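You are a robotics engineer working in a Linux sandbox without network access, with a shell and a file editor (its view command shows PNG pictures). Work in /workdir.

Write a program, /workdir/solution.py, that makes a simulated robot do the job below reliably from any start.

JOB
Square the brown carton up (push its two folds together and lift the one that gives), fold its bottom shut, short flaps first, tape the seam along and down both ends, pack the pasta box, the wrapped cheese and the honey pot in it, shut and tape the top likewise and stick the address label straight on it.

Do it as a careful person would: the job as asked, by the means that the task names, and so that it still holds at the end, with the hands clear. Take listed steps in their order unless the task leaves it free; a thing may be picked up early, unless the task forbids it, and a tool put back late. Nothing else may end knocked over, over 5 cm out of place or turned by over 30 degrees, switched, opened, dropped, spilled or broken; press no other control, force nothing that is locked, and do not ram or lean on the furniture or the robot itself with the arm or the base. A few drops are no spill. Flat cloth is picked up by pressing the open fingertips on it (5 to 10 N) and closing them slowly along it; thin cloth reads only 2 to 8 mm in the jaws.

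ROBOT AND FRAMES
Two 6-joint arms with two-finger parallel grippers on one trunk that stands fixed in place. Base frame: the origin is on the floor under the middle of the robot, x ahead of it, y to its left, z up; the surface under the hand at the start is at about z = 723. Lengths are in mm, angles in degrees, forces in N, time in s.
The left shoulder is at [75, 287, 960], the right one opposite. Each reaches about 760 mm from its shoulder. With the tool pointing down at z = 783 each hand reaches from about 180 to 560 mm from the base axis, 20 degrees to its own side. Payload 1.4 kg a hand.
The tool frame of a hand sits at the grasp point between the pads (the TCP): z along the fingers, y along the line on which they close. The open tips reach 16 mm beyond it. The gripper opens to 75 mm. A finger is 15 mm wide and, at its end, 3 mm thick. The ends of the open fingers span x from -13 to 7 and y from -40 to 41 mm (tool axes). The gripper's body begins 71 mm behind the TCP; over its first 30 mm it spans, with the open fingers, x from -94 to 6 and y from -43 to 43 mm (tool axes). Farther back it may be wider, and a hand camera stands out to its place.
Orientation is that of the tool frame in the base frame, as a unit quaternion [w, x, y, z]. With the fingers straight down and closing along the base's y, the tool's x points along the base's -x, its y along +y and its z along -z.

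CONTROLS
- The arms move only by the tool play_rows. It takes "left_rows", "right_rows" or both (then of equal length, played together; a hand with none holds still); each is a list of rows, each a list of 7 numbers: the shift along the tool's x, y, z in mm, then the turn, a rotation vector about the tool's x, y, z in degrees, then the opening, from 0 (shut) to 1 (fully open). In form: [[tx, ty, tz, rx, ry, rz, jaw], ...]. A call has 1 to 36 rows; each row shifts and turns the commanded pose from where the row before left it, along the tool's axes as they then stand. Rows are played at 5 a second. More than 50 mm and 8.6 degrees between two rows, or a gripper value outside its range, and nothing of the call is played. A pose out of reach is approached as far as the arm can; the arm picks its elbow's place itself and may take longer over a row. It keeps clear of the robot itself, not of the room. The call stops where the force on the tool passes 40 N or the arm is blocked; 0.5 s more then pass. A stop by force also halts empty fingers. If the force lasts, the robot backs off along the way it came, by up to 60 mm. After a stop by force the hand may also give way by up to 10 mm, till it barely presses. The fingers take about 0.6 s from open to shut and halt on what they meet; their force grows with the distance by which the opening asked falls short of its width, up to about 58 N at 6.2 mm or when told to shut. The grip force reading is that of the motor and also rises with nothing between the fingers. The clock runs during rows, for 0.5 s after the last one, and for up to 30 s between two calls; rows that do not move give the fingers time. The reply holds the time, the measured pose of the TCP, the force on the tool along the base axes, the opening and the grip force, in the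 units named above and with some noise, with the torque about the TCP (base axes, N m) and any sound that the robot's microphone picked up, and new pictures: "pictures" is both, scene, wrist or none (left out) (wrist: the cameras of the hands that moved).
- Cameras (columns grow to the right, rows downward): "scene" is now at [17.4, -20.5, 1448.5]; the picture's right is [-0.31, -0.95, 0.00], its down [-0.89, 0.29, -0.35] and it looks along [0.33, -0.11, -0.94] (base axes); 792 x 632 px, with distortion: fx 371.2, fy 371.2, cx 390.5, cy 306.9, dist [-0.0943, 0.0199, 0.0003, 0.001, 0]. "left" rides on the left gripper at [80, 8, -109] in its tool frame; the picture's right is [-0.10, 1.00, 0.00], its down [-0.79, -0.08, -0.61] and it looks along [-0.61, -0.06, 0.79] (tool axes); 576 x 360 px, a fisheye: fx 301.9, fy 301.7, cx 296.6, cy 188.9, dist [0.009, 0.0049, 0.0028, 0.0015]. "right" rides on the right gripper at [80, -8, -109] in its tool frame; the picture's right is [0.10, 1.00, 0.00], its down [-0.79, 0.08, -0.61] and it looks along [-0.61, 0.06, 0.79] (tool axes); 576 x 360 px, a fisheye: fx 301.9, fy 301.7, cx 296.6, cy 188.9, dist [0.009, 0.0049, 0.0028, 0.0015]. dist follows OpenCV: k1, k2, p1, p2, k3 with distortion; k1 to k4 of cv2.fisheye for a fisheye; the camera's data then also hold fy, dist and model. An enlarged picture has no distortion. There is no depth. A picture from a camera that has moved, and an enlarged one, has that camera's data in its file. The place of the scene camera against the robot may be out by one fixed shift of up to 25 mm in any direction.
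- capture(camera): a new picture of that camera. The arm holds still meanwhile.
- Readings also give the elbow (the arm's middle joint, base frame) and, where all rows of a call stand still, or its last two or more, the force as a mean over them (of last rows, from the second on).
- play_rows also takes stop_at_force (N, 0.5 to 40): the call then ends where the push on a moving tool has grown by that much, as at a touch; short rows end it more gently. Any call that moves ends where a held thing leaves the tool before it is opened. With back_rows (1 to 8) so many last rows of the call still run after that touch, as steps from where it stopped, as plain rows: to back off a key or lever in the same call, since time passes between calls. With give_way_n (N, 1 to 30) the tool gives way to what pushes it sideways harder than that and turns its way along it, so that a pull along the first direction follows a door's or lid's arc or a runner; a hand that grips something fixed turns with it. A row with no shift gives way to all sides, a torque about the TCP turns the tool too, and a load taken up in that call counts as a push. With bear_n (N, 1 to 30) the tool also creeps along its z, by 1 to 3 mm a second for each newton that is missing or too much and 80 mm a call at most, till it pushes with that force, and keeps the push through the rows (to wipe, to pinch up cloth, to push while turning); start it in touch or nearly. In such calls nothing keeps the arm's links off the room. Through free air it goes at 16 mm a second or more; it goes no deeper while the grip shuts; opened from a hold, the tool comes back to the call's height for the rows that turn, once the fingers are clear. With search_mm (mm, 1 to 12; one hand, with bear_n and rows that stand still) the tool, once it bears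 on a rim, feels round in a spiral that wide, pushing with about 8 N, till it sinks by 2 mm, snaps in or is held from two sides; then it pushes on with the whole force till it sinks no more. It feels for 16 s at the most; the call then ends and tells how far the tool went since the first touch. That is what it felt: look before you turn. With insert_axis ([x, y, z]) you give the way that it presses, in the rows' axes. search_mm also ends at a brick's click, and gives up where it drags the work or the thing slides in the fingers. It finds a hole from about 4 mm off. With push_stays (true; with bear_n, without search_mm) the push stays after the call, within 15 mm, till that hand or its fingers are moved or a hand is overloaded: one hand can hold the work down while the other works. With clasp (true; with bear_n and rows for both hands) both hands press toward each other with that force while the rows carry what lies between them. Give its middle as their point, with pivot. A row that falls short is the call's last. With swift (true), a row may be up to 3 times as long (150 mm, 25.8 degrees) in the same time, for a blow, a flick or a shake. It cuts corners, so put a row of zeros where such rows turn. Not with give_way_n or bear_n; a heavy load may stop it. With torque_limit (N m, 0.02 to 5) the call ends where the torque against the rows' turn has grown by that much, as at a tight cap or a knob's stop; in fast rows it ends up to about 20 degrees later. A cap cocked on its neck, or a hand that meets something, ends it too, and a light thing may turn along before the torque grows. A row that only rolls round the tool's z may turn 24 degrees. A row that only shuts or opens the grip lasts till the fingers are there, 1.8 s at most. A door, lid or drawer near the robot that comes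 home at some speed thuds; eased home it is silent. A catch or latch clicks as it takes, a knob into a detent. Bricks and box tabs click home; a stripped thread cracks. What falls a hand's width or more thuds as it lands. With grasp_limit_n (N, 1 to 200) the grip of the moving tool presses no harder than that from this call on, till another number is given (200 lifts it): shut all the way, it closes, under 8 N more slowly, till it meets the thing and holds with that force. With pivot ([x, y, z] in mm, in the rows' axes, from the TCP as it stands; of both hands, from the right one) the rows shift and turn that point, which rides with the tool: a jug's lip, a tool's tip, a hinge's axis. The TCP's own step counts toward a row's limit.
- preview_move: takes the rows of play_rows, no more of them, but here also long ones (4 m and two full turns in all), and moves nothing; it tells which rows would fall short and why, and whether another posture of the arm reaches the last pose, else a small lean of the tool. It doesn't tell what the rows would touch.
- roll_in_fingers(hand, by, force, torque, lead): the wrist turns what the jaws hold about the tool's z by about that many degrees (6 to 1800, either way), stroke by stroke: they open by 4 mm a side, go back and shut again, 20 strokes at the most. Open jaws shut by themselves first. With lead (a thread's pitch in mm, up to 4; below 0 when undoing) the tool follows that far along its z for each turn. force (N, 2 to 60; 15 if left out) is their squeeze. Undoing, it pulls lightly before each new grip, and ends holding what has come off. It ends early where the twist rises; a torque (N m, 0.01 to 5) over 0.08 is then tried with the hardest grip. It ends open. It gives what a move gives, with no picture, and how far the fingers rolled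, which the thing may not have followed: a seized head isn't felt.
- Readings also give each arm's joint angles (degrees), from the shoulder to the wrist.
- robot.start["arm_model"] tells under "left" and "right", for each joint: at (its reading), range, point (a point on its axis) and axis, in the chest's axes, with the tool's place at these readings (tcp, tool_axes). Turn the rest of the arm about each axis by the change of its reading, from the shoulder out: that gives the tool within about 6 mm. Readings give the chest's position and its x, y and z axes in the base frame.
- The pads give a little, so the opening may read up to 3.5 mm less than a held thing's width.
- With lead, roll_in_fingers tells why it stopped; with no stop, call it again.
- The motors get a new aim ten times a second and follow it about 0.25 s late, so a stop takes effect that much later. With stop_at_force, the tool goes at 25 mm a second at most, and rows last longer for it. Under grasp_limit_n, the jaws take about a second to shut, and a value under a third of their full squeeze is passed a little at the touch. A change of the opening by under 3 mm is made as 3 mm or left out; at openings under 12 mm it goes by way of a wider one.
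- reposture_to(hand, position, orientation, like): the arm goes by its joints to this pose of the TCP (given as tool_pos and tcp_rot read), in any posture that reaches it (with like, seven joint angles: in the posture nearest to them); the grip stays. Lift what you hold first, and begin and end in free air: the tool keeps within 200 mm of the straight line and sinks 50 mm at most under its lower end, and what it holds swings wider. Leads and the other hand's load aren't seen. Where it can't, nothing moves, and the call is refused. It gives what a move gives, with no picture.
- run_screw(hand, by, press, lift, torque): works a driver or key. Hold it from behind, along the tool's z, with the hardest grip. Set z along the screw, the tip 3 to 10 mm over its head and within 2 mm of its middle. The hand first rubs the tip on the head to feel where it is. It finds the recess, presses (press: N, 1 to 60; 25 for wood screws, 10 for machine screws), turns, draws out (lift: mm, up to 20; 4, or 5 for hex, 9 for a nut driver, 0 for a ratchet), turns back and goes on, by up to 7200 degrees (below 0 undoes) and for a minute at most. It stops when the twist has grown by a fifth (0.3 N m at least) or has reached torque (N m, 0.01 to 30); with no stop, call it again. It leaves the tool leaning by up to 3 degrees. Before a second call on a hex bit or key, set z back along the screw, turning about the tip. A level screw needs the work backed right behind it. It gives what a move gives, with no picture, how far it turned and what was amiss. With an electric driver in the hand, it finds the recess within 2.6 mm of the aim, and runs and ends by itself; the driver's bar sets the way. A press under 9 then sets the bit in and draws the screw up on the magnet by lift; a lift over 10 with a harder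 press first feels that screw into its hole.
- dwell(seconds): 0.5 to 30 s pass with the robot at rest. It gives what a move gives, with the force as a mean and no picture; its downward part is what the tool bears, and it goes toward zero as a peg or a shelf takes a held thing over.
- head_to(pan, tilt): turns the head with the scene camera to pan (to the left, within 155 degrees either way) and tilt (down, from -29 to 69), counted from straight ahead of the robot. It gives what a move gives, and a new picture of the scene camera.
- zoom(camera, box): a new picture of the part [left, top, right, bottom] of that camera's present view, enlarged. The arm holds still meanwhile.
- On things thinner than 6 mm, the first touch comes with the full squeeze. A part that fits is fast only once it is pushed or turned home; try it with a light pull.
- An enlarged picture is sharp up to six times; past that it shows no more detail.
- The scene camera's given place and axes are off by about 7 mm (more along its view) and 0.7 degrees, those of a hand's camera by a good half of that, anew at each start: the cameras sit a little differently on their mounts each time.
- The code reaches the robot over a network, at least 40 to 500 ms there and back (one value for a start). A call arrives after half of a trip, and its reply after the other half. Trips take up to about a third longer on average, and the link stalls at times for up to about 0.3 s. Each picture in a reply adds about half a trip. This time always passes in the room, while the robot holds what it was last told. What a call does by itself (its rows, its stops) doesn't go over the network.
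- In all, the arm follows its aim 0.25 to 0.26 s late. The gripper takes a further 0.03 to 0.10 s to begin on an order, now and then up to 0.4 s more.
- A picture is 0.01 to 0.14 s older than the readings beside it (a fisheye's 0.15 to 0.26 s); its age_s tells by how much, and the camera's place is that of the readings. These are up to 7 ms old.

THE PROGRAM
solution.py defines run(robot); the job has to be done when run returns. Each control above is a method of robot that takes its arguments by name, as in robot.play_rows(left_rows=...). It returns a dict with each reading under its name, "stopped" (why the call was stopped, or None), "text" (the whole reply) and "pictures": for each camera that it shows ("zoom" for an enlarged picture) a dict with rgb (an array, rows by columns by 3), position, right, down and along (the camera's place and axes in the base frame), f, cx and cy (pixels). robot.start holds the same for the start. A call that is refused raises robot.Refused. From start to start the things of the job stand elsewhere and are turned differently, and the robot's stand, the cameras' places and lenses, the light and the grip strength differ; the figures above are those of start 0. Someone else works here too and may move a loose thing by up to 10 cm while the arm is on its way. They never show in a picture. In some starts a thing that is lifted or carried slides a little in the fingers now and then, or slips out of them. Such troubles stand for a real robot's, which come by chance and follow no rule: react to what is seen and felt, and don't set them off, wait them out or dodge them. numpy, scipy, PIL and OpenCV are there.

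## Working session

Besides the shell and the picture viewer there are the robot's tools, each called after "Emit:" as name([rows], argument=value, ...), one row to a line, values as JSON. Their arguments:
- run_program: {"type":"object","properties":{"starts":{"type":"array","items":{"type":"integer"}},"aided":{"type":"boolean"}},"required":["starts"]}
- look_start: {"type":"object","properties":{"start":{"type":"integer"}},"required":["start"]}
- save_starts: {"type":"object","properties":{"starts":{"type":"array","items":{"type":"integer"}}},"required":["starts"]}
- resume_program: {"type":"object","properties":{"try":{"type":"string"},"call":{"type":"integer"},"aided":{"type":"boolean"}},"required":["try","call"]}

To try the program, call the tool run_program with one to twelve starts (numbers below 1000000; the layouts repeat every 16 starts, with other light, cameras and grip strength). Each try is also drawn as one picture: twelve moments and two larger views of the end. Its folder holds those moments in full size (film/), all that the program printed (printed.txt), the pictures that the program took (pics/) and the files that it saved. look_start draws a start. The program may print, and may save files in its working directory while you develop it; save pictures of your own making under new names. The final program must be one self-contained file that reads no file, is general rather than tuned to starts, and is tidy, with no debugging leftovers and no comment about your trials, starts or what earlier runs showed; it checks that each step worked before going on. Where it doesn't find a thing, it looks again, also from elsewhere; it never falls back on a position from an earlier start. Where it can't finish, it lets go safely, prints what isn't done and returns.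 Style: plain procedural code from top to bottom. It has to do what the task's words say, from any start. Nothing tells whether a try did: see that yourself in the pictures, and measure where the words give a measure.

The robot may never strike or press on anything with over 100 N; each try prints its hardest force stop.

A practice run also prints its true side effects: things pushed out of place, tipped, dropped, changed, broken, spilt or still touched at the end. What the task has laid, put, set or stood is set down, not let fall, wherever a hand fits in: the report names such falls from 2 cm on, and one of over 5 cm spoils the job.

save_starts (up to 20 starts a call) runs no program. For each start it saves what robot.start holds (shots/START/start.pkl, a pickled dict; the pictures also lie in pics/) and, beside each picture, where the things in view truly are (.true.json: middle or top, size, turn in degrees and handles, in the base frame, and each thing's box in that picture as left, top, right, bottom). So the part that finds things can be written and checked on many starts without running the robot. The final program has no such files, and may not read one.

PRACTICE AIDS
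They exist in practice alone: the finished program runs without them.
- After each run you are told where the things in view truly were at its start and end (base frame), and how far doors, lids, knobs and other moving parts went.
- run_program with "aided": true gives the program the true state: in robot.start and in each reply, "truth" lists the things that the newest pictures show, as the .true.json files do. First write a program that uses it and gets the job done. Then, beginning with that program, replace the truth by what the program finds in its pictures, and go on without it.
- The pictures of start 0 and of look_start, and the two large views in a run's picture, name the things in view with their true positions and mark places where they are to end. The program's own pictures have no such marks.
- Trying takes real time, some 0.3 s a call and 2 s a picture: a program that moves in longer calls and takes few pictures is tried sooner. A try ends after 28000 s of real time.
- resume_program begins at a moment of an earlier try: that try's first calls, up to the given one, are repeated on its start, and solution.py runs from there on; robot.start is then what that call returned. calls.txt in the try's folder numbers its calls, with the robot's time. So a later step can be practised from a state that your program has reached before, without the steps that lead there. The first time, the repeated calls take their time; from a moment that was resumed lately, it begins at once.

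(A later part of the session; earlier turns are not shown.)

```bash
cd /workdir && cat src/j_tape.py src/k_flip.py
```

```text
# ---------------------------------------------------------------- taping

GUN_BALLS = np.array([(x, 0, 29, 19) for x in (-48, -16, 16, 48)] + [(80, -5, 29, 25), (200, -18, 29, 32), (226, -26, 29, 28)]
                     + [(*ROLL + 30 * vec(cos(a), sin(a), 0), 31) for a in range(0, 360, 60)], float)
WALL_REACH, PLATE_SLANT = LENGTH / 2 + BOARD / 2 + ROLLER_RADIUS, 8
HANDLE_EDGES = lines([((-50, y, 44), (25, y, 44)) for y in (-9.5, 9.5)], 2)


def hold_gun(place, axes):
    """Notes the pose that the tape gun has in the right hand."""
    ARM["right"]["load"] = {"weight": 4.5, "middle": place + axes @ vec(95, 12, 29), "balls": carried(GUN_BALLS, place, axes), "pose": (place, axes)}


def handle_seat(spread):
    """How far the gun's handle is shifted and tilted from where it was grasped, as the hand's own camera sees it."""
    picture, (place, axes), (origin, own) = hand_picture("right"), pose_of("right"), WORLD["grasp"]["pose"]

    def model(values):
        tilted = turn(Y * values[3])
        return place + (values[:3] + (origin + HANDLE_EDGES[0] @ own.T) @ tilted.T) @ axes.T, HANDLE_EDGES[1] @ (axes @ tilted @ own).T, []

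    result = fit(picture, model, WORLD["grasp"]["seat"], spread)
    #D save('inhand', picture, model(result['values'])[0]); print('  inhand', result['values'], '%.2f' % result['share'], result['count'], read_gap('right'), true_grasp())
    return result["values"] if result["share"] > 0.45 else WORLD["grasp"]["seat"]


def check_gun():
    """Allows for what the gun has slid in the fingers."""
    if read_gap("right") < 12:
        raise Trouble("the tape gun has slipped out of the fingers")
    slid, (origin, own) = handle_seat(vec(2, 0.2, 4, 4)) - WORLD["grasp"]["seat"], WORLD["grasp"]["pose"]
    if norm(slid) > 3:
        hold_gun(slid[:3] + turn(Y * slid[3]) @ origin, turn(Y * slid[3]) @ own)


def over_gun(point, up):
    """A way point above the gun's place; close to the robot it lies a little ahead, too."""
    return shifted(point, up * Z + X * np.clip(340 - WORLD["gun's place"]["place"][0], 0, 25))


def handle_way(gun):
    return way(gun["place"] + gun["axes"] @ vec(40, 0, 26), pointing("right", 30, yaw=gun["yaw"]), 55, TCP)


def take_gun():
    for _ in range(4):
        gun = find_thing("tape gun")
        travel("right", shifted(handle_way(gun), 65 * Z), rest=1.2)
        gun = confirmed("right", "tape gun")
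        if not gun:
            continue
        grasp = handle_way(gun)
        move({"right": [shifted(grasp, 40 * Z), grasp]}, mm=12, rest=0.6)
        settle("right", within=1.5)
        move({"right": [aim("right", jaw=0)]}, grasp_limit_n=200, rest=0.8)
        if abs(read_gap("right") - 22) < 5:
            place, axes = pose_of("right")
            hold_gun(axes.T @ (gun["place"] - place), axes.T @ gun["axes"])
            WORLD["gun's place"] = WORLD["things"].pop("tape gun")
            WORLD["grasp"] = {"pose": ARM["right"]["load"]["pose"], "seat": np.zeros(4)}
            for spread in (vec(2, 2, 4, 1), vec(2, 0.2, 4, 4)):
                WORLD["grasp"]["seat"] = handle_seat(spread)
            move({"right": [aim("right", 10 * Z), over_gun(aim("right"), 130)]}, mm=10, rest=1.2)
            return check_gun()
        move({"right": [aim("right", jaw=60)]}, rest=0.6)
        move({"right": [aim("right", 90 * Z)]})
    raise Trouble("the tape gun is not caught")


def put_gun_back():
    gun, (origin, own) = WORLD["gun's place"], ARM["right"]["load"]["pose"]
    lying = way(gun["place"], gun["axes"] @ own.T, 0, origin)
    travel("right", over_gun(lying, 110))
    move({"right": [shifted(lying, 16 * Z)]}, mm=12, rest=0.6)
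    settle("right", within=2)
    move({"right": [lying]}, mm=4)
    ARM["right"]["load"], WORLD["things"]["tape gun"] = None, gun
    move({"right": [aim("right")]}, rest=0.4)
    #D print('  gun down', off('right'), force('right'))
    move({"right": [aim("right", jaw=55)]}, rest=0.6)
    move({"right": [aim("right", 50 * Z), over_gun(aim("right"), 110)]}, mm=15)


def on_top(carton, along, aside=0, up=0):
    return carton["middle"] + carton["axes"] @ vec(along, aside, HEIGHT / 2 + BOARD / 2 + up)


def roller_way(carton, along, up, lean, ahead=0, down=0):
    """The gun with its roller in the plane of the seam, leaning from upright, and pressing ahead and down."""
    seam, across, _ = carton["axes"].T
    gun = np.column_stack([seam * sin(lean) - Z * cos(lean), seam * cos(lean) + Z * sin(lean), -across])
    origin, own = ARM["right"]["load"]["pose"]
    return way(on_top(carton, along, WORLD["steer"], up), gun @ own.T, 0, origin + own @ ROLLER, seam * ahead - Z * down)


def least_lean(carton, along, up, ahead=0, down=0):
    """How nearly upright the arm can hold the gun there."""
    return choose(range(18, 49, 2), lambda lean: ease("right", [roller_way(carton, along, up, lean, ahead, down)]), 1)[0]


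def roller_at(carton):
    """Where the roller is: along the seam, beside it and above the top."""
    return (where("right", aim("right")["at"]) - on_top(carton, 0)) @ carton["axes"]


def roll_to(carton, along, lean, **others):
    """Rolls the gun along the top, and steers against what it has strayed from the seam."""
    move({"right": [roller_way(carton, along, ROLLER_RADIUS, lean, 0, 8)], **others}, mm=5, deg=3)
    WORLD["steer"] = np.clip(WORLD["steer"] - 0.6 * roller_at(carton)[1], -20, 20)
    #D roller('roll', along, lean)


def heard(sound):
    return sum(sound in one for one in LINK["heard"])


def hold_flaps(carton):
    """Presses both long flaps down with the open left fingers, near the carton's near end."""
    def ways(along, pitch):
        return [way(on_top(carton, along, 0, up), pointing("left", pitch, roll, 0, yaw_of(carton)), jaw, vec(7, 0, 16), -newtons * Z)
                for up, roll, jaw, newtons in ((75, 16, JAW_SPAN, 0), (22, 3, JAW_SPAN, 6), (6, 0, 44, 8), (0, 0, 44, 18))]

    path = ways(*choose([(along, pitch) for along in (-95, -80, -65) for pitch in (30, 22, 38)], lambda c: ease("left", ways(*c)), 4)[0])
    travel("left", path[0])
    settle("left", within=2)
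    move({"left": path[1:]}, mm=7, rest=0.4)
    #D tell('hold', off('left'), read_gap('left'))


def start_tape(carton):
    """Presses the tape's end low on the far wall, with the gun as upright as the arm reaches, and rolls up to the edge."""
    def upright(out, up, newtons=0):
        return roller_way(carton, WALL_REACH + out, up, least_lean(carton, WALL_REACH + out, up, -newtons), -newtons)

    WORLD["steer"], hold = 0, aim("left")
    travel("right", upright(14, 30))
    for newtons in (11, 14):
        check_gun()
        before = heard("rip")
        deepest = min(42, ROLLER_RADIUS / np.tan(np.radians(least_lean(carton, WALL_REACH, -30, -newtons) - PLATE_SLANT)))
        move({"right": [upright(14, 0), upright(12, -deepest)]}, mm=8, deg=3, rest=0.6)
        settle("right", within=2)
        braced = {**hold, "push": hold["push"] + 0.7 * newtons * carton["axes"][:, 0]}
        for up in np.linspace(-deepest, -4, 5):
            move({"left": [braced], "right": [upright(0, up, newtons)]}, mm=4, deg=3, rest=0.2)
            #D roller('wall', newtons, up, least_lean(carton, WALL_REACH, up, -newtons))
            if roller_at(carton)[2] > -8:
                break
        if heard("rip") > before:
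            return
        move({"left": [hold] * 2, "right": [upright(10, -4), upright(14, 30)]}, mm=6)
    raise Trouble("the tape does not take on the carton's end")


def climb_edge(carton):
    """Rolls up over the far edge, and bears down only when the roller is over it."""
    lean, hold = least_lean(carton, WALL_REACH, 12), aim("left")
    for up in (14, 20, 26, 32):
        move({"right": [roller_way(carton, WALL_REACH - 4, up - 4, lean, -5), roller_way(carton, 108, up, lean)]}, mm=4, deg=3, rest=0.4)
        #D roller('edge', up)
        if roller_at(carton)[0] < 118:
            return move({"left": [{**hold, "push": hold["push"] * Z}], "right": [roller_way(carton, 100, ROLLER_RADIUS, lean, 0, 8)]}, mm=4)
    raise Trouble("the roller does not get over the carton's edge")


def push_under_roller(carton):
    """The left fingers push the carton ahead under the roller, to where the gun can get down its near end."""
    def pushing(pitch, depth):
        return way(on_top(carton, -LENGTH / 2 - BOARD / 2, 0, -depth), pointing("left", pitch, yaw=yaw_of(carton)), JAW_SPAN, vec(-9, 0, 16))

    def ahead(distance):
        return moved(carton, carton["middle"] + seam * distance, np.eye(3))

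    seam = carton["axes"][:, 0]
    start = pushing(*choose(((40, 40), (30, 30), (22, 22), (12, 16)), lambda c: ease("left", [shifted(pushing(*c), -15 * seam)]), 3)[0])
    behind, whole_way = shifted(start, -15 * seam), (515 - carton["middle"][0]) / seam[0]
    move({"left": [aim("left", 16 * Z, push=0 * Z), shifted(behind, (on_top(carton, 0)[2] + 16 - start["place"][2]) * Z), behind]}, mm=12)
    move({"left": [shifted(start, seam * distance, push=7 * seam - 2 * Z) for distance in (0, 30)]}, mm=6)
    roll_to(ahead(whole_way), 10, least_lean(ahead(whole_way), 10, ROLLER_RADIUS, 0, 8), left=[aim("left", seam * (whole_way - 30))])
    WORLD["carton"] = ahead(whole_way + lag("left") @ seam)
    move({"left": [aim("left", -20 * seam, push=0 * Z)]}, mm=10)
    move({"left": [aim("left", 40 * Z + 130 * carton["axes"][:, 1] - 30 * seam, jaw=0)]})
    park("left")
    return track_carton(WORLD["carton"])


def hold_top(carton):
    """Holds the carton down with the left fingers, beside the tape."""
    def pressing(pitch, spin):
        return way(on_top(carton, 20, 45), pointing("left", pitch, 35, spin, yaw_of(carton)), 0, TIP, -20 * Z)

    room = room_for("left", 0)
    hold = pressing(*choose([(pitch, spin) for pitch in (25, 15, 35) for spin in (-45, -70)],
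                            lambda c: room(joints_at("left", shifted(pressing(*c), 40 * Z))), 30)[0])
    travel("left", shifted(hold, 40 * Z, push=0 * Z))
    move({"left": [shifted(hold, 3 * Z, push=0 * Z), hold]}, mm=8)


def end_tape(carton):
    """Rolls off the near edge and down the wall, and tilts the gun till it cuts."""
    for along in range(-128, -160, -5):
        move({"right": [roller_way(carton, along, ROLLER_RADIUS, 55, 0, 7)]}, mm=3, rest=0.2)
        #D roller('corner', along)
        if roller_at(carton)[2] < -6:
            break
    move({"right": [roller_way(carton, -WALL_REACH - 4, -18, 57)]}, mm=4)
    cuts = heard("snap")
    for up in (-20, -32, -44, -54):
        move({"right": [roller_way(carton, -WALL_REACH, up, 57, 12)]}, mm=4, rest=0.2)
        #D roller('wall', up)
    for lean in (44, 38, 32, 26):
        move({"right": [roller_way(carton, -WALL_REACH, -56, lean, 10)]}, mm=4, deg=2, rest=0.4)
        #D roller('cut', lean)
        if heard("snap") > cuts:
            break
    move({"right": [roller_way(carton, -WALL_REACH - 16, up, 42) for up in (-50, 0)]}, mm=10, deg=4)
    move({"right": [roller_way(carton, -WALL_REACH - 10, 45, 40)]}, mm=15)
    move({"left": [aim("left", 45 * Z, push=0 * Z)]}, mm=12)


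def lay_strip():
    """Lays one strip from low on the far end over the seam to low on the near end."""
    carton = WORLD["carton"]
    start_tape(carton)
    climb_edge(carton)
    for along in (78, 55):
        roll_to(carton, along, least_lean(carton, along, ROLLER_RADIUS, 0, 8))
    carton = push_under_roller(carton)
    for along, lean in ((-25, 44), (-65, 50), (-108, 55)):
        roll_to(carton, along, lean)
    hold_top(carton)
    end_tape(carton)
    return True


def tape_seam():
    take_gun()
    hold_flaps(look_at_carton(flaps=(2, 2, 8, 8)))
    track_carton({**WORLD["carton"], "upper": vec(*SHUT)})
    whole = lay_strip()
    park("left")
    put_gun_back()
    look_at_carton(flaps=(1, 1, 15, 15))
    return whole


def tape_bottom():
    if not tape_seam():
        raise Trouble("the tape has not taken")


def tape_top():
    tape_bottom()
# ---------------------------------------------------------------- turning the carton over

def fork_ways(grip, yaw, pitch, squeeze=0, out=0):
    """Both open hands on the carton's long walls, each with the tip of its outer finger; grip lies between these tips."""
    ways = {}
    for hand, s in SIDE.items():
        outward, axes = s * turn(Z * yaw) @ Y, turn(Z * yaw) @ turn(-Y * pitch) @ pointing(hand, 0, 30)
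        ways[hand] = way(grip + outward * ((WIDTH + BOARD) / 2 + out), axes, JAW_SPAN, vec(0, s * JAW_SPAN / 2, 16), -squeeze * outward)
    return ways


def move_forks(*steps, **options):
    move({hand: [fork_ways(*step)[hand] for step in steps] for hand in SIDE}, **options)


def stand_on_end(carton):
    """Lifts the carton by its near end, so that it swings down between the fingertips, and sets it on its far end."""
    yaw, seam = yaw_of(carton), carton["axes"][:, 0]
    grip = carton["middle"] - 95 * seam
    end = moved(carton, vec(510, np.clip(grip[1], -20, 40)), turn(Y * 90) @ turn(-Z * yaw))
    down = end["middle"] + 95 * Z
    for hand, point in fork_ways(grip - 30 * seam + 95 * Z, yaw, 45, 0, 45).items():
        travel(hand, point, rest=0)
    if has_moved(carton):
        return end
    move_forks((grip - 15 * seam + 30 * Z, yaw, 58, 0, 26), (grip, yaw, 62, 0, 22), (grip, yaw, 62, 0, 8), mm=14, rest=0.6)
    settle(*SIDE, within=2)
    move_forks((grip, yaw, 62, 14), mm=6, rest=0.4)
    #D tell('fork', off('left'), off('right'))
    high = vec(*(grip - 10 * seam)[:2], down[2] + 52)
    move_forks((high, yaw, 38, 14), (down + 52 * Z, 0, 23, 14), mm=10, deg=3, rest=0.6)
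    #D tell('air', off('left'), off('right'))
    move_forks((down, 0, 15, 14), mm=6, rest=0.4)
    #D tell('down', off('left'), off('right'))
    move_forks((down, 0, 15), (down, 0, 15, 0, 20), mm=6)
    move_forks((down + vec(-15, 0, 55), 0, 23, 0, 25), (down + vec(-80, 0, 75), 0, 25, 0, 110))
    return end


def turn_over():
    """Turns the carton from its open flaps onto its taped bottom, by way of its far end."""
    place, yaw = taping_spot(), TAPING_YAW
    for _ in range(5):
        carton = WORLD["carton"]
        if carton["axes"][2, 2] > 0.7:
            look_at_carton(stand_on_end(carton), flaps=1, or_else=[carton])
        elif tumble(carton, (NEAR, -1), place, yaw):
            if look_at_carton(carton_at(place, turn(Z * yaw), lower=SHUT), or_else=[carton])["lower"][0]:
                return bring_to(place, yaw)
        else:
            look_at_carton(flaps=1)
    raise Trouble("the carton does not turn over")
```

```bash
cd /workdir && cat src/e_carton.py src/f_look.py src/y_run.py dev/z_dev.py dev/mk.py
```

```text
# ---------------------------------------------------------------- the carton

LENGTH, WIDTH, HEIGHT, FLAP, BOARD = 244.0, 164.0, 102.0, 80.5, 4.0
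FAR, NEAR, LEFT, RIGHT = range(4)


def carton_at(place, axes, upper=(0, 0, 0, 0), lower=(0, 0, 0, 0), shear=0.0):
    """A carton that rests on the mat. Its own x runs along the seam and its z along the tube.

    Flaps are listed as far, near (the short ones), left and right; 0 is upright and 90 shut.
    """
    carton = {"middle": vec(*place[:2], 0), "axes": axes, "shear": shear, "upper": vec(*upper), "lower": vec(*lower)}
    lowest = min(middle[2] - np.abs(own[2]) @ half for middle, own, half in boards(carton).values())
    carton["middle"][2] = MAT_Z - lowest
    return carton


def yaw_of(carton):
    """The heading of the seam; of a lying carton, that of the tube."""
    return heading(carton["axes"][:, 0 if carton["axes"][2, 2] > 0.7 else 2])


def wall(carton, side):
    """A wall's middle, its inward normal, its direction and its half length."""
    along, across, _ = carton["axes"].T
    slant = sin(carton["shear"]) * along + cos(carton["shear"]) * across
    s = 1 if side in (FAR, LEFT) else -1
    if side in (FAR, NEAR):
        normal = cos(carton["shear"]) * along - sin(carton["shear"]) * across
        return carton["middle"] + s * LENGTH / 2 * along, -s * normal, slant, WIDTH / 2
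    return carton["middle"] + s * WIDTH / 2 * slant, -s * across, along, LENGTH / 2


def hinge(carton, side, end=1):
    """The middle of a flap's crease; end is 1 for the upper flaps and -1 for the lower."""
    return wall(carton, side)[0] + end * carton["axes"][:, 2] * (HEIGHT / 2 - (4 if side in (FAR, NEAR) else 0))


def boards(carton):
    """The walls and flaps as solids, under (side, 0) and (side, end)."""
    solids, up = {}, carton["axes"][:, 2]
    for side in range(4):
        middle, inward, along, half = wall(carton, side)
        solids[side, 0] = middle, np.column_stack([up, along, inward]), vec(HEIGHT / 2 - (4 if side in (FAR, NEAR) else 0), half, BOARD / 2)
        for end, angle in ((1, carton["upper"][side]), (-1, carton["lower"][side])):
            out, face = end * up * cos(angle) + inward * sin(angle), inward * cos(angle) - end * up * sin(angle)
            solids[side, end] = (hinge(carton, side, end) + out * FLAP / 2, np.column_stack([out, along, face]),
                                 vec(FLAP / 2, half - 5, BOARD / 2))
    return solids


# Edge points in a board's own axes, as parts of its half sizes, with the axis that each edge runs along.
FLAP_RIM = [(x, y, 0) for x in np.linspace(-0.7, 0.85, 7) for y in (-1, 1)]
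FLAP_EDGES = {count: np.array(FLAP_RIM + [(1, y, 1) for y in np.linspace(-0.93, 0.93, count)]) for count in (15, 22)}
CREASE_EDGES = {count: np.array([(-1, y, 1) for y in np.linspace(-0.93, 0.93, count)]) for count in (15, 22)}
CORNER_EDGES = np.array([(x, y * 1.008, 0) for x in np.linspace(-0.85, 0.85, 9) for y in (-1, 1)])


def board_edges(solid, marks):
    middle, axes, half = solid
    return middle + (marks[:, :2] * half[:2]) @ axes[:, :2].T, axes.T[marks[:, 2].astype(int)]


def carton_edges(carton, bent):
    """Edge points, tangents and solids of the carton. Only the creases listed as bent show as edges."""
    solids, edges = boards(carton), []
    for (side, end), solid in solids.items():
        count = 15 if side in (FAR, NEAR) else 22
        if end == 1 or end == -1 and carton["lower"][side] < 45:
            edges.append(board_edges(solid, FLAP_EDGES[count]))
        if (side, end) in bent:
            edges.append(board_edges(solid, CREASE_EDGES[count]))
        if not end and side in (LEFT, RIGHT):
            edges.append(board_edges(solid, CORNER_EDGES))
    return np.vstack([e[0] for e in edges]), np.vstack([e[1] for e in edges]), list(solids.values())


def bent_creases(carton):
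    return [(side, end) for end, key in ((1, "upper"), (-1, "lower")) for side in range(4) if abs(carton[key][side]) > 25]


def varied(carton, x, y, yaw=0, shear=0, upper=0):
    return carton_at(vec(x, y), turn(Z * yaw) @ carton["axes"], carton["upper"] + upper, carton["lower"], carton["shear"] + shear)


def best_flap_angle(picture, maps, carton, side, usual, leeway):
    """The angle at which an upper flap's edges are seen best."""
    marks, scores = FLAP_EDGES[15 if side in (FAR, NEAR) else 22], {}
    for angle in np.arange(usual - 2.5 * leeway, usual + 2.5 * leeway, 2.0):
        upper = carton["upper"].copy()
        upper[side] = angle
        solids = boards({**carton, "upper": upper})
        points, tangents = board_edges(solids[side, 1], marks)
        seen = in_view(picture, points, solids.values())
        clear = pixel_values(picture, maps, direction_of(normals_in(picture, points, tangents)[1]), points)
        scores[angle] = (clear[seen] - 0.3).sum() - 0.7 * ((angle - usual) / leeway) ** 2
    return max(scores, key=scores.get)


def locate_carton(picture, guess, reach=30, swing=10, shear=0.3, flaps=4):
    """Fits the carton to a picture, from a guess; the other arguments tell how far that may be off."""
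    flaps, bent, found = np.broadcast_to(flaps, 4) + 0.1, bent_creases(guess), []
    maps = edge_maps(picture, 2)
    yaws = np.arange(-(swing // 2.5), swing // 2.5 + 1) * 2.5
    for spot in search(picture, lambda *v: carton_edges(varied(guess, *v), bent), guess["middle"], reach, yaws, 5, count=2):
        values = vec(*spot, 0, 0, 0, 0, 0)
        for spread in (vec(5, 5, 2, shear, *np.minimum(flaps, 8)), vec(2, 2, 1, min(shear, 2), *np.minimum(flaps, 3))):
            result = fit(picture, lambda v: carton_edges(varied(guess, *v[:4], v[4:]), bent), values, spread, 60)
            values = result["values"]
            carton = varied(guess, *values[:4], values[4:])
            for side in np.flatnonzero((flaps > 5) & (spread[0] > 2)):
                carton["upper"][side] = best_flap_angle(picture, maps, carton, side, guess["upper"][side], flaps[side])
                values[4 + side] = carton["upper"][side] - guess["upper"][side]
        found.append({**carton, "share": result["share"], "count": result["count"]})
    return max(found, key=lambda carton: carton["share"])


# ---------------------------------------------------------------- finding things

# Where a thing is looked for first, from the middle of the mat, how far round there, and at which turns.
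ZONES = {"pasta box": (vec(-30, 420, 0), vec(290, 240), np.arange(-90, 90, 6)),
         "wrapped cheese": (vec(-30, 420, 0), vec(290, 240), np.arange(-90, 90, 6)),
         "label": (vec(170, 330, 0), vec(200, 200), np.arange(-44, 45, 4)),
         "honey pot": (vec(-50, -440, 0), vec(220, 200), np.zeros(1)),
         "tape gun": (vec(-90, -320, 0), vec(150, 150), np.arange(-45, 46, 3))}


def turn_head(pan):
    if WORLD["pan"] != pan:
        WORLD["pan"], WORLD["view"] = pan, picture_from(call("head_to", pan=pan, tilt=58)["pictures"]["scene"])


def locate_again(picture, name, thing, reach):
    turns = thing["yaw"] + np.arange(-6, 7, 3) if len(ZONES[name][2]) > 1 else [0]
    return locate(picture, name, thing["place"], reach, turns, 3, behind=boards(WORLD["carton"]).values() if WORLD["carton"] else ())


def close_picture(name, thing):
    points = placed(name, thing["place"], thing["axes"])[0]
    middle = (points.min(0) + points.max(0)) / 2
    return scene_picture(middle, norm(points - middle).max() + 60)


def find_thing(name):
    """Finds a thing with the scene camera. If in doubt, it looks farther round, with the head turned."""
    offset, reach, yaws = ZONES[name]
    middle, found = WORLD["mat"] + offset, []
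    park()
    for pan, more in ((0, 0), (round(heading(middle) / 2), 100), (round(heading(middle)), 40)):
        turn_head(pan)
        rough = locate(scene_picture(middle, reach.max() + more + 110), name, middle, reach + more, yaws, 6)
        found.append(locate_again(close_picture(name, rough), name, rough, 9))
        if likeness(found[-1]) > 0.8:
            break
    turn_head(0)
    thing = max(found, key=lambda one: likeness(one) + 0.1 * (one is found[0]))
    #D seen_thing(name, thing, len(found))
    if likeness(thing) < 0.55:
        raise Trouble(f"the {name} is not to be seen")
    WORLD["things"][name] = thing
    return thing


def confirmed(hand, name):
    """Looks at a thing with the camera of the hand over it; gives nothing if it has been moved meanwhile.

    That camera judges best where the thing lies to its right or left, so only this is taken over.
    """
    thing, picture = WORLD["things"][name], hand_picture(hand)
    now = locate_again(picture, name, thing, 15)
    #D e = placed(name, now['place'], now['axes']); save(name, picture, e[0], e[2]); refresh(); seen_thing(name, now, 0); print('     shift', now['place'] - thing['place'])
    if likeness(now) > 0.55 and now["share"] > 0.4 and norm(now["place"] - thing["place"]) < 14:
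        sideways = picture["axes"][:, 0] * (1, 1, 0)
        return {**thing, "place": thing["place"] + sideways * (sideways @ (now["place"] - thing["place"]))}


def survey():
    for name in ZONES:
        find_thing(name)


def look_at_flat(near):
    """The flat carton, looked for close to where it lay and, if it is not there, farther round."""
    for reach, swing, step in ((12, 6, 4), (130, 45, 7)):
        flat = locate(scene_picture(near["place"], 270 + reach), "flat carton", near["place"], reach,
                      near["yaw"] + np.arange(-swing, swing + 1, 3), step, MAT_Z)
        #D print('  flat', flat['place'][:2], flat['yaw'], '%.2f %.2f' % (flat['share'], flat['colour']), flat['count'])
        if flat["share"] > 0.55:
            return flat
    raise Trouble("the flat carton is not to be seen")


def look_at_carton(guess=None, shear=2, flaps=5, or_else=()):
    """Parks the hands and finds the carton; shear and flaps tell how far the guess may be off in these."""
    guess = WORLD["carton"] = guess or WORLD["carton"]
    park()
    picture = scene_picture(guess["middle"], 290)
    near = locate_carton(picture, guess, 30, 10, shear, flaps)
    far = max((locate_carton(picture, one, 120, 25, shear, flaps) for one in (guess, *or_else)), key=lambda carton: carton["share"])
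    carton = far if far["share"] > near["share"] + 0.04 else near
    #D seen_carton(picture, guess, carton, near, far, shear, flaps)
    if carton["share"] < 0.33:
        raise Trouble("the carton is not as it should be")
    WORLD["carton"] = carton
    return carton


def track_carton(guess):
    """Finds the carton close to a guess with the hands where they are; if they hide it, the guess stands."""
    now = locate_carton(scene_picture(guess["middle"], 290), guess, 20, 5, 0.3, 0)
    #D print('  track', '%.2f' % now['share'], now['count'], now['middle'] - guess['middle'], yaw_of(now) - yaw_of(guess), '|', now['middle'].round(), round(yaw_of(now)), true_carton())
    WORLD["carton"] = now if now["count"] > 60 and now["share"] > 0.4 else guess
    return WORLD["carton"]


def has_moved(carton):
    """Whether the carton has left its place since it was found; the hands stay where they are."""
    now = locate_carton(scene_picture(carton["middle"], 290), carton, 5, 0, 0.3, 2)
    #D print('  still', '%.2f' % now['share'], now['count'], now['middle'] - carton['middle'])
    return now["count"] > 50 and (now["share"] < 0.6 * carton["share"] or norm(now["middle"] - carton["middle"]) > 9)
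# ---------------------------------------------------------------- the job

STEPS = (("measuring the arms", calibrate), ("finding the things", survey), ("squaring the carton up", square_up),
         ("standing it up", stand_up), ("folding its bottom shut", fold_bottom), ("taping its bottom", tape_bottom),
         ("turning it over", turn_over), ("packing it", pack), ("folding its top shut", fold_top), ("taping its top", tape_top))


def begin(robot):
    LINK.update(robot=robot, reading=robot.start)
    for hand in SIDE:
        ARM[hand].update(errors=USUAL_ERRORS, trim=np.zeros(6), load=None, aim={"jaw": JAW_SPAN, "at": TIP})
        take_over(hand)

# ================================================================ dev hooks
import pickle, time, traceback
np.set_printoptions(precision=1,suppress=True,linewidth=220)
_log=open('log.txt','w')
def _fmt(x): return '%.1f'%x if isinstance(x,(float,np.floating)) else str(x)
def print(*a): _log.write(' '.join(map(_fmt,a)).replace('np.float64','').replace('array','')+'\n'); _log.flush()
TRUTH={}; NCALL=[0]; SHOTS=[0]
_call=call
def call(name,**k):
    try: r=_call(name,**k)
    except Trouble as e: print('  REFUSED',NCALL[0],str(e)[:200]); raise
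    NCALL[0]+=1
    for e in r.get('truth') or []: TRUTH[e['name'].replace('brown carton ','')]=e
    t=[l for l in r['text'].split('\n') if not l.startswith(('clock','stops so','left_','right_','chest','head','pictures','left joints','right joints','truth','heard: rip'))]
    if name=='play_rows' and t and 'as much as was asked' not in t[0]: print('  TEXT',NCALL[0],' | '.join(t)[:160])
    return r
def T(n,k='centre'): return vec(*TRUTH[n][k])
def refresh(): call('capture',camera='scene')
def angles():
    g=lambda k:f"{TRUTH[k]['now']:.0f}" if k in TRUTH else '?'
    return 'wall '+g('left wall')+' B '+' '.join(g(f'{a} bottom flap') for a in('left','right','front','back'))+' T '+' '.join(g(f'{a} top flap') for a in('left','right','front','back'))
def true_carton():
    try:
        P=[T(f'{k} {e} flap','pivot') for k in('front','back') for e in('bottom','top')]; a=T('front bottom flap','axis')
        return '%s yaw %.0f'%(np.mean(P,0).round(),wrapped(heading(a),180))
    except KeyError: return '?'
def tell(tag,*a):
    if TRUTH: refresh()
    print(' ',tag,'#%d'%NCALL[0],*a,'|',true_carton(),angles())
def force(h): return vec(*LINK['reading'][h+'_ft_force']).round()
def off(h): return (where(h,aim(h)['at'])-aim(h)['place']).round()
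def save(name,pic,pts=None,solids=()):
    im=(255*(np.clip(np.exp(pic['light'])-12,0,255)/255)**0.8).astype(np.uint8)[:,:,::-1].copy()
    if pts is not None:
        for u,v in project(pic,pts[in_view(pic,pts,solids)]): cv2.circle(im,(int(u*8),int(v*8)),9,(0,255,255),-1,cv2.LINE_AA,3)
    cv2.imwrite('s%03d_%s.jpg'%(NCALL[0],name.replace(' ','')),im)
def shot(name,place=None,half=260):
    save(name,scene_picture(place if place is not None else WORLD['carton']['middle'] if WORLD['carton'] else WORLD['mat'],half))
def stash(name,**d):
    if 'picture' in d: d['picture']={k:v for k,v in d['picture'].items() if k not in('light','slopes')}
    pickle.dump(dict(d,truth=dict(TRUTH),call=NCALL[0]),open('d%03d_%s.pkl'%(NCALL[0],name.replace(' ','')),'wb'))
def mark(name):
    call('dwell',seconds=0.5)
    W={k:({a:b for a,b in v.items() if a not in('light','slopes')} if k=='view' else v) for k,v in WORLD.items()}
    pickle.dump(dict(ARM=ARM,WORLD=W,heard=LINK['heard'],T=TRUTH,n=NCALL[0],name=name,clock=LINK['reading']['clock']),open(f'mark_{name}.pkl','wb'))
    print('MARK',name,NCALL[0],'t',round(LINK['reading']['clock']))
def run(robot):
    begin(robot); steps=[s for s in STEPS]
    names=[s[1].__name__ for s in steps]; first=0
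    if STATE:
        for h in SIDE: ARM[h].update(STATE['ARM'][h])
        WORLD.update(STATE['WORLD']); LINK['heard']=STATE['heard']; TRUTH.update(STATE['T']); NCALL[0]=STATE['n']
        if STATE['name'] in names: first=names.index(STATE['name'])+1
    todo=[globals()[n] for n in PLAN] if PLAN else [s[1] for s in steps[first:]]
    try:
        for step in todo:
            step(); mark(step.__name__)
            if step.__name__==LAST: break
        print('END')
    except Trouble as e:
        print('FAILED',step.__name__,NCALL[0],e)
        try: tell('fail'); shot('fail')
        except Exception: pass
    except Exception: print('CRASH',traceback.format_exc()[-700:])
    if not KEEP_HEAD: call('head_to',pan=150,tilt=0)
NAMES={'tape gun':'red tape gun','label':'address label'}
def seen_thing(name,t,n=1):
    e=TRUTH.get(NAMES.get(name,name)); d='?'
    if e: d='%s %.0f'%((t['place']-vec(*(e['handles'][0] if 'gun' in name else e['centre'])))[:2].round(),wrapped(t['yaw']-e['yaw']-(90 if name=='label' else 0),180)*(name!='honey pot'))
    print('  saw',name[:7],n,t['place'][:2].round(),round(t['yaw']),'err',d,'%.2f %.2f'%(t['share'],t['colour']),t['count'])
def seen_carton(picture,guess,c,near,far,shear,flaps):
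    e=carton_edges(c,bent_creases(guess)); save('carton',picture,e[0],e[2]); stash('carton',picture=picture,guess=guess,found=c,shear=shear,flaps=flaps)
    print('  carton #%d'%NCALL[0],c['middle'].round(),'yaw %.0f sh %.0f'%(yaw_of(c),c['shear']),c['upper'].round(),'%.2f %.2f'%(near['share'],far['share']),'|',true_carton(),angles())
def true_grasp():
    if 'red tape gun' not in TRUTH: return ''
    refresh(); e=TRUTH['red tape gun']; p,R=pose_of('right'); a,b=vec(*e['handles'][0]),vec(*e['centre'])
    return 'true',R.T@(a-p),R.T@(b-a)
def in_carton(name):
    try:
        P=[T(f'{k} {e} flap','pivot') for k in('front','back') for e in('bottom','top')]; yaw=wrapped(heading(T('front bottom flap','axis')),180); e=TRUTH[name]
        return 'true',((vec(*e['centre'])-np.mean(P,0))@turn(Z*yaw)).round(),round(wrapped(e['yaw']-yaw,180)),e.get('tilt')
    except KeyError: return '?'

def roller(tag,*a):
    c=WORLD['carton']; t='?'
    if TRUTH:
        refresh(); e=TRUTH['red tape gun']; H=vec(*e['handles'][0]); d=unit(vec(*e['centre'])-H); G=pose_of('right')[1]@ARM['right']['load']['pose'][1]
        G=Rotation.from_rotvec(np.cross(G@unit(vec(93.4,17.5,0)),d)).as_matrix()@G; R=H+G@vec(235,-34,0)
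        P=[T(f'{k} {e} flap','pivot') for k in('front','back') for e in('bottom','top')]; yaw=wrapped(heading(T('front bottom flap','axis')),180)
        t=((R-np.mean(P,0))@turn(Z*yaw)-53*Z).round()
    print(' ',tag,'#%d'%NCALL[0],*a,'read',roller_at(c).round(),'true',t,'rip',heard('rip'),heard('snap'),'|',true_carton(),angles()[5:])
#!/usr/bin/env python3
"mk.py [final] [last=step] [from=try:mark] [plan=a,b] [with=file]: builds solution.py"
import sys,glob,pickle,base64,re
o=dict(a.split('=') if '=' in a else (a,1) for a in sys.argv[1:])
src=''.join(open(f).read().rstrip('\n')+'\n\n\n' for f in sorted(glob.glob('/workdir/src/[a-y]_*.py'))).rstrip('\n')+'\n'
if 'final' in o: out=re.sub(r'(?m)^ *#D .*\n','',src)
else:
    out=src.replace('#D ','')+open('/workdir/dev/z_dev.py').read()
    for w in filter(None,o.get('with','').split(',')): out+=open('/workdir/dev/%s.py'%w).read()
    st='None'
    if 'from' in o:
        t,m=o['from'].split(':'); f=glob.glob(f'/workdir/runs/{t}/mark_{m}.pkl')[0]; raw=open(f,'rb').read(); print(f.split('/')[3],'call',pickle.loads(raw)['n'])
        st=f'pickle.loads(__import__("base64").b64decode({base64.b64encode(raw)!r}))'
    out+=f"\nSTATE={st}\nLAST={o.get('last')!r}\nPLAN={o['plan'].split(',') if 'plan' in o else None!r}\nKEEP_HEAD={'head' in o}\n"
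compile(out,'solution.py','exec'); open('/workdir/solution.py','w').write(out)
```

```bash
cd /workdir && cat src/l_pack.py src/m_top.py; python dev/mk.py from=078_start5:fold_bottom last=tape_bottom
```

```text
# ---------------------------------------------------------------- packing

FLOOR = 10 - HEIGHT / 2 - BOARD / 2
# For each of the goods: its hand, its size, its weight, how hard and how far below its top it is gripped,
# the hand's pitches, its place in the carton (along and across), and the roll that keeps the hand off the wall there.
GOODS = {"pasta box": {"hand": "left", "size": vec(110, 52, 60), "weight": 2.0, "grip": 14, "depth": 8, "pitches": (12, 18, 6, 0), "slot": (24, -34), "roll": 12},
         "wrapped cheese": {"hand": "left", "size": vec(100, 50, 40), "weight": 1.5, "grip": 6, "depth": 7, "pitches": (10, 5, 0, -5), "slot": (3, 20), "roll": 0},
         "honey pot": {"hand": "right", "size": vec(52, 52, 63), "weight": 1.5, "grip": 15, "depth": 16, "pitches": (46, 40), "slot": (86, 22), "roll": 0}}


def spread_flaps():
    """Bends the long flaps outward, out of the hands' way."""
    def finger(hand, side, angle):
        axes = pointing(hand, 15, np.interp(angle, (-60, 0), (14, 8)), 0, yaw_of(carton))
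        return flap_way(carton, side, angle, 62, axes, np.interp(angle, (-30, 0), (4, 0)), sense=-1)

    sides = {"left": LEFT, "right": RIGHT}
    for _ in range(3):
        carton = WORLD["carton"]
        for hand, side in sides.items():
            travel(hand, shifted(finger(hand, side, 17), 50 * Z), rest=0)
        if not has_moved(carton):
            settle(*SIDE, within=3)
            move({hand: [finger(hand, side, angle) for angle in (17, 0, -15, -30, -45, -58)] for hand, side in sides.items()}, mm=12)
            #D tell('spread', off('left'), off('right'))
            wait(10)
            move({hand: [shifted(finger(hand, side, angle), up * Z, push=0 * Z) for angle, up in ((-40, 0), (-10, 5), (-10, 60))] for hand, side in sides.items()}, mm=15)
        if look_at_carton({**carton, "upper": vec(0, 0, -30, -30)}, flaps=(4, 4, 15, 15))["upper"][2:].max() < -20:
            return
    raise Trouble("the long flaps do not stay apart")


def grasp_way(name, thing, yaw, pitch, roll):
    goods = GOODS[name]
    return way(thing["place"] + Z * (goods["size"][2] - goods["depth"]), pointing(goods["hand"], pitch, roll, 0, yaw), JAW_SPAN, TCP)


def best_grasp(name, thing):
    """The heading, pitch and roll that give the hand most room at a thing."""
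    hand, (length, width, _) = GOODS[name]["hand"], GOODS[name]["size"]
    yaws = thing["yaw"] + vec(-180, 0, 180) if length > width else np.arange(-105, 46, 15)
    solids = surroundings(but=name) + list(boards(WORLD["carton"]).values())
    choices = [(yaw, pitch, roll) for roll in (0, 8, -8, 16, -16, 24, -24) for pitch in GOODS[name]["pitches"] for yaw in sorted(yaws, key=abs)]
    return choose(choices, lambda c: ease(hand, [shifted(grasp_way(name, thing, *c), up * Z) for up in (0, 70)], solids) - abs(c[2]) / 8, 5)


def pick_up(name):
    """Takes one of the goods from the table; tells whether it is in the hand."""
    goods, thing = GOODS[name], find_thing(name)
    hand, (length, width, height) = goods["hand"], goods["size"]
    (yaw, pitch, roll), worth = best_grasp(name, thing)
    #D print('  grasp', name, yaw, pitch, roll, worth)
    travel(hand, shifted(grasp_way(name, thing, yaw, pitch, roll), 70 * Z), rest=1.2)
    thing = confirmed(hand, name)
    if not thing:
        return False
    grasp = grasp_way(name, thing, yaw, pitch, roll)
    move({hand: [shifted(grasp, 32 * Z)]}, mm=12, rest=0.4)
    settle(hand, within=1.5)
    move({hand: [grasp]}, mm=8, rest=0.4)
    settle(hand, within=2)
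    move({hand: [aim(hand, jaw=0)]}, grasp_limit_n=goods["grip"], rest=1.2)
    #D tell('grip', read_gap(hand), off(hand), LINK['reading'][hand + '_finger_force'])
    if abs(read_gap(hand) - width + 1) > 5:
        move({hand: [aim(hand, jaw=JAW_SPAN)]}, rest=0.8)
        move({hand: [aim(hand, 80 * Z)]}, mm=12)
        return False
    own = pointing(hand, pitch).T
    foot = own @ (turn(-Z * yaw) @ (thing["place"] - where(hand, TCP)) * (1, 0, 1))
    balls = np.array([(x, 0, z, 27) for x in np.linspace(-1, 1, 4) * (length / 2 - 22) for z in (22, height - 22)])
    ARM[hand]["load"] = {"weight": goods["weight"], "middle": foot + own @ Z * height / 2, "balls": carried(balls, foot, own),
                         "pose": (foot, own), "up": Z @ own.T}
    del WORLD["things"][name]
    lifts = [[aim(hand, aside + up * Z) for up in (8, 45, 80)] for aside in (0 * X, -15 * X, 15 * X, -15 * Y, 15 * Y)]
    move({hand: [aim(hand, 8 * Z)] + choose(lifts, lambda lift: ease(hand, lift, surroundings()), 3)[0]}, mm=10, rest=0.4)
    return True


def slot_way(name, up=0, back=0):
    """The hand with one of the goods over its place on the carton's floor. The thing may tilt a little for the hand's sake."""
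    goods, carton = GOODS[name], WORLD["carton"]
    foot, own = ARM[goods["hand"]]["load"]["pose"]
    pitch, aloft = np.clip(goods["pitches"][0] - np.degrees(np.arcsin(own[2, 0])), -8, 8), np.interp(up, (70, 185), (0, 14))
    tilt = turn(-X * SIDE[goods["hand"]] * (goods["roll"] + aloft)) @ turn(-Y * (pitch + aloft / 2))
    place = vec(*goods["slot"], FLOOR) + vec(-back, 0, up + np.abs(tilt[2, :2]) @ goods["size"][:2] / 2)
    return way(carton["middle"] + carton["axes"] @ place, carton["axes"] @ tilt @ own.T, 0, foot)


def put_in(name):
    hand, back = GOODS[name]["hand"], max(GOODS[name]["slot"][0] - 60, 0)
    travel(hand, slot_way(name, 185, back))
    track_carton(WORLD["carton"])
    path = [slot_way(name, 185, back), slot_way(name, 100, back), slot_way(name, 70)]
    move({hand: path[1:]}, mm=14, rest=0.4)
    settle(hand, within=1.5)
    move({hand: [slot_way(name, 12)]}, mm=9, rest=0.4)
    settle(hand, within=2.5)
    move({hand: [slot_way(name, -1)]}, mm=4, rest=0.4)
    ARM[hand]["load"], jaw = None, GOODS[name]["size"][1] + 9
    move({hand: [aim(hand)]}, rest=0.2)
    #D tell('low', off(hand), force(hand), read_gap(hand), in_carton(name))
    move({hand: [aim(hand, jaw=jaw)]}, rest=0.8)
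    move({hand: [{**point, "jaw": jaw} for point in path[::-1]]}, mm=14)


def seen_inside(name):
    """One of the goods as it lies in the carton, or nothing if it isn't seen near its place there."""
    carton = look_at_carton(flaps=(4, 4, 6, 6))
    slot = carton["middle"] + carton["axes"] @ vec(*GOODS[name]["slot"], FLOOR)
    yaws = yaw_of(carton) + np.arange(-18, 19, 6) if len(ZONES[name][2]) > 1 else [0]
    thing = locate(scene_picture(slot + 50 * Z, 140), name, slot, 36, yaws, 4, slot[2], boards(carton).values())
    #D print('  inside', name, (thing['place'] - carton['middle']) @ carton['axes'], thing['yaw'] - yaw_of(carton), '%.2f %.2f' % (thing['share'], thing['colour']), thing['count'], in_carton(name)); shot('in', slot, 170)
    return thing if likeness(thing) > 0.5 else None


def push_to_wall(pasta):
    """Slides the pasta box against the right wall, which leaves room for the fingers beside it."""
    carton = WORLD["carton"]
    along, across, _ = (pasta["place"] - carton["middle"]) @ carton["axes"]

    def finger(across, up, newtons=0):
        place = carton["middle"] + carton["axes"] @ vec(np.clip(along, 12, 32), across, FLOOR + up)
        return way(place, pointing("left", 12, 14, 0, yaw_of(carton)), 0, vec(-1, -3, 16), -newtons * carton["axes"][:, 1])

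    travel("left", finger(across + 44, 190))
    move({"left": [finger(across + 44, 18)]}, mm=16, rest=0.4)
    move({"left": [finger(-27, 18, 2)]}, mm=6, rest=0.4)
    #D tell('pushed', off('left'), in_carton('pasta box'))
    move({"left": [finger(-8, 25), finger(0, 190)]}, mm=16)


def pack_one(name):
    for _ in range(4):
        if pick_up(name):
            put_in(name)
            thing = seen_inside(name)
            if thing:
                return thing
    raise Trouble(f"the {name} does not get into the carton")


def pack():
    spread_flaps()
    push_to_wall(pack_one("pasta box"))
    pack_one("wrapped cheese")
    pack_one("honey pot")
# ---------------------------------------------------------------- shutting the top

def fold_near_flap():
    """The near flap has room in front of the goods to be folded far in, so that it stays down."""
    def finger(hand, side, angle):
        radius = np.interp(angle, (-20, 25, 60, 120, 150), (64, 58, 60, 58, 54))
        axes = pointing(hand, np.interp(angle, (110, 155), (14, 8)), 8, 0, yaw_of(WORLD["carton"]))
        return flap_way(WORLD["carton"], side, angle, radius, axes, np.interp(angle, (-10, 40), (0, 4)))

    for _ in range(3):
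        before = WORLD["carton"]["upper"]
        crease({"right": NEAR}, finger, 158, 22)
        if look_at_carton({**WORLD["carton"], "upper": vec(before[FAR], 90, *before[2:])}, flaps=(5, 35, 6, 6))["upper"][NEAR] > 82:
            return
    raise Trouble("the near flap does not stay down")


def top_finger(hand, side, angle):
    if side != FAR:
        return long_finger(hand, side, angle)
    axes = pointing(hand, np.interp(angle, (-10, 90), (42, 18)), np.interp(angle, (20, 80), (22, 10)), 0, yaw_of(WORLD["carton"]))
    return flap_way(WORLD["carton"], side, angle, np.interp(angle, (-20, 40), (70, 58)), axes, np.interp(angle, (-10, 40), (0, 4)), -33)


def fold_top():
    """The goods keep the far flap from being folded far in, so one hand holds it down till a long flap lies on it."""
    fold_near_flap()
    for _ in range(3):
        if reach_flaps({"right": FAR, "left": LEFT}, top_finger):
            fold_flaps({"right": FAR}, top_finger, 96)
            wait(8)
            fold_flaps({"left": LEFT}, top_finger, 90)
            move({"right": [aim("right", 25 * Z, push=0 * Z), shifted(top_finger("right", FAR, 30), 60 * Z - 50 * X, push=0 * Z)]}, mm=15)
            if reach_flaps({"right": RIGHT}, top_finger):
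                fold_flaps({"right": RIGHT}, top_finger, 90)
                wait(18)
                leave_flaps({"right": RIGHT}, top_finger)
            leave_flaps({"left": LEFT}, top_finger)
        if look_at_carton({**WORLD["carton"], "upper": vec(88, 92, 52, 52)}, flaps=(8, 3, 22, 22))["upper"][2:].min() > 42:
            return
    raise Trouble("the top flaps do not fold")
078_start5 call 149
```

Emit:
resume_program(try="078_start5", call=149, aided=true)

```text
start 5: the program ran to its end; ended at 548 s after 89 calls; force stops 0; side effects: none; picture: runs/084_start5/film.png
truly, at the start (base frame, mm): brown carton middle [347.0, 25.0, 725.0], turned -69.0 degrees; pasta box middle [386.0, 386.0, 750.0], turned -60.0 degrees; brown carton inside top [306.0, 9.0, 806.0], turned -69.0 degrees; wrapped cheese middle [281.0, 316.0, 740.0], turned -72.0 degrees; honey pot middle [280.0, -481.0, 751.0], turned 53.0 degrees; address label middle [569.0, 312.0, 795.0], turned -81.0 degrees; brown carton front bottom flap middle [262.0, -8.0, 725.0], turned to 0.0 degrees (shut 90.0, open 0.0); brown carton left bottom flap middle [251.0, 30.0, 731.0], turned to 0.0 degrees (shut 90.0, open 0.0); brown carton back bottom flap middle [321.0, -157.0, 734.0], turned to 0.0 degrees (shut 90.0, open 0.0); brown carton left top flap middle [414.0, 94.0, 731.0], turned to 0.0 degrees (shut 90.0, open 0.0); brown carton left wall middle [333.0, 62.0, 731.0], turned to 2.0 degrees (shut 90.0, open 0.0); brown carton back wall middle [406.0, -124.0, 734.0], turned to 178.0 degrees (shut 90.0, open 0.0); brown carton front top flap middle [432.0, 58.0, 725.0], turned to 0.0 degrees (shut 90.0, open 0.0); brown carton back top flap middle [491.0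, -90.0, 734.0], turned to 0.0 degrees (shut 90.0, open 0.0); label feeder middle [595.0, 316.0, 757.0], turned -81.0 degrees; red tape gun middle [411.0, -343.0, 749.0], turned -4.0 degrees
truly, at the end (base frame, mm): brown carton middle [471.0, 136.0, 854.0], turned -156.0 degrees; pasta box middle [386.0, 386.0, 750.0], turned -60.0 degrees; brown carton inside top [504.0, 61.0, 899.0], turned -156.0 degrees; wrapped cheese middle [281.0, 316.0, 740.0], turned -72.0 degrees; honey pot middle [280.0, -481.0, 751.0], turned 53.0 degrees; address label middle [569.0, 312.0, 795.0], turned -81.0 degrees; red tape gun middle [413.0, -345.0, 749.0], turned -4.0 degrees; label feeder middle [595.0, 316.0, 757.0], turned -81.0 degrees
truly, parts that move: brown carton front bottom flap turns from 90 (shut) to 0 (open) degrees: 0 at the start, -1.4 to 90.7 on the way, 90.5 at the end; brown carton left bottom flap turns from 90 (shut) to 0 (open) degrees: 0 at the start, 0 to 162.2 on the way, 98.7 at the end; brown carton back bottom flap turns from 90 (shut) to 0 (open) degrees: 0 at the start, -6.7 to 90.6 on the way, 90.5 at the end; brown carton left top flap turns from 90 (shut) to 0 (open) degrees: 0 at the start, 0 to 1.3 on the way, 1.2 at the end; brown carton left wall turns from 90 (shut) to 0 (open) degrees: 2 at the start, 2 to 135 on the way, 87.6 at the end; brown carton back wall turns from 90 (shut) to 0 (open) degrees: 178 at the start, 45 to 178 on the way, 92.4 at the end; brown carton front top flap turns from 90 (shut) to 0 (open) degrees: 0 at the start, -7.7 to 4.1 on the way, -0.1 at the end; brown carton back top flap turns from 90 (shut) to 0 (open) degrees: 0 at the start, 0 to 11.1 on the way, 5 at the end
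```

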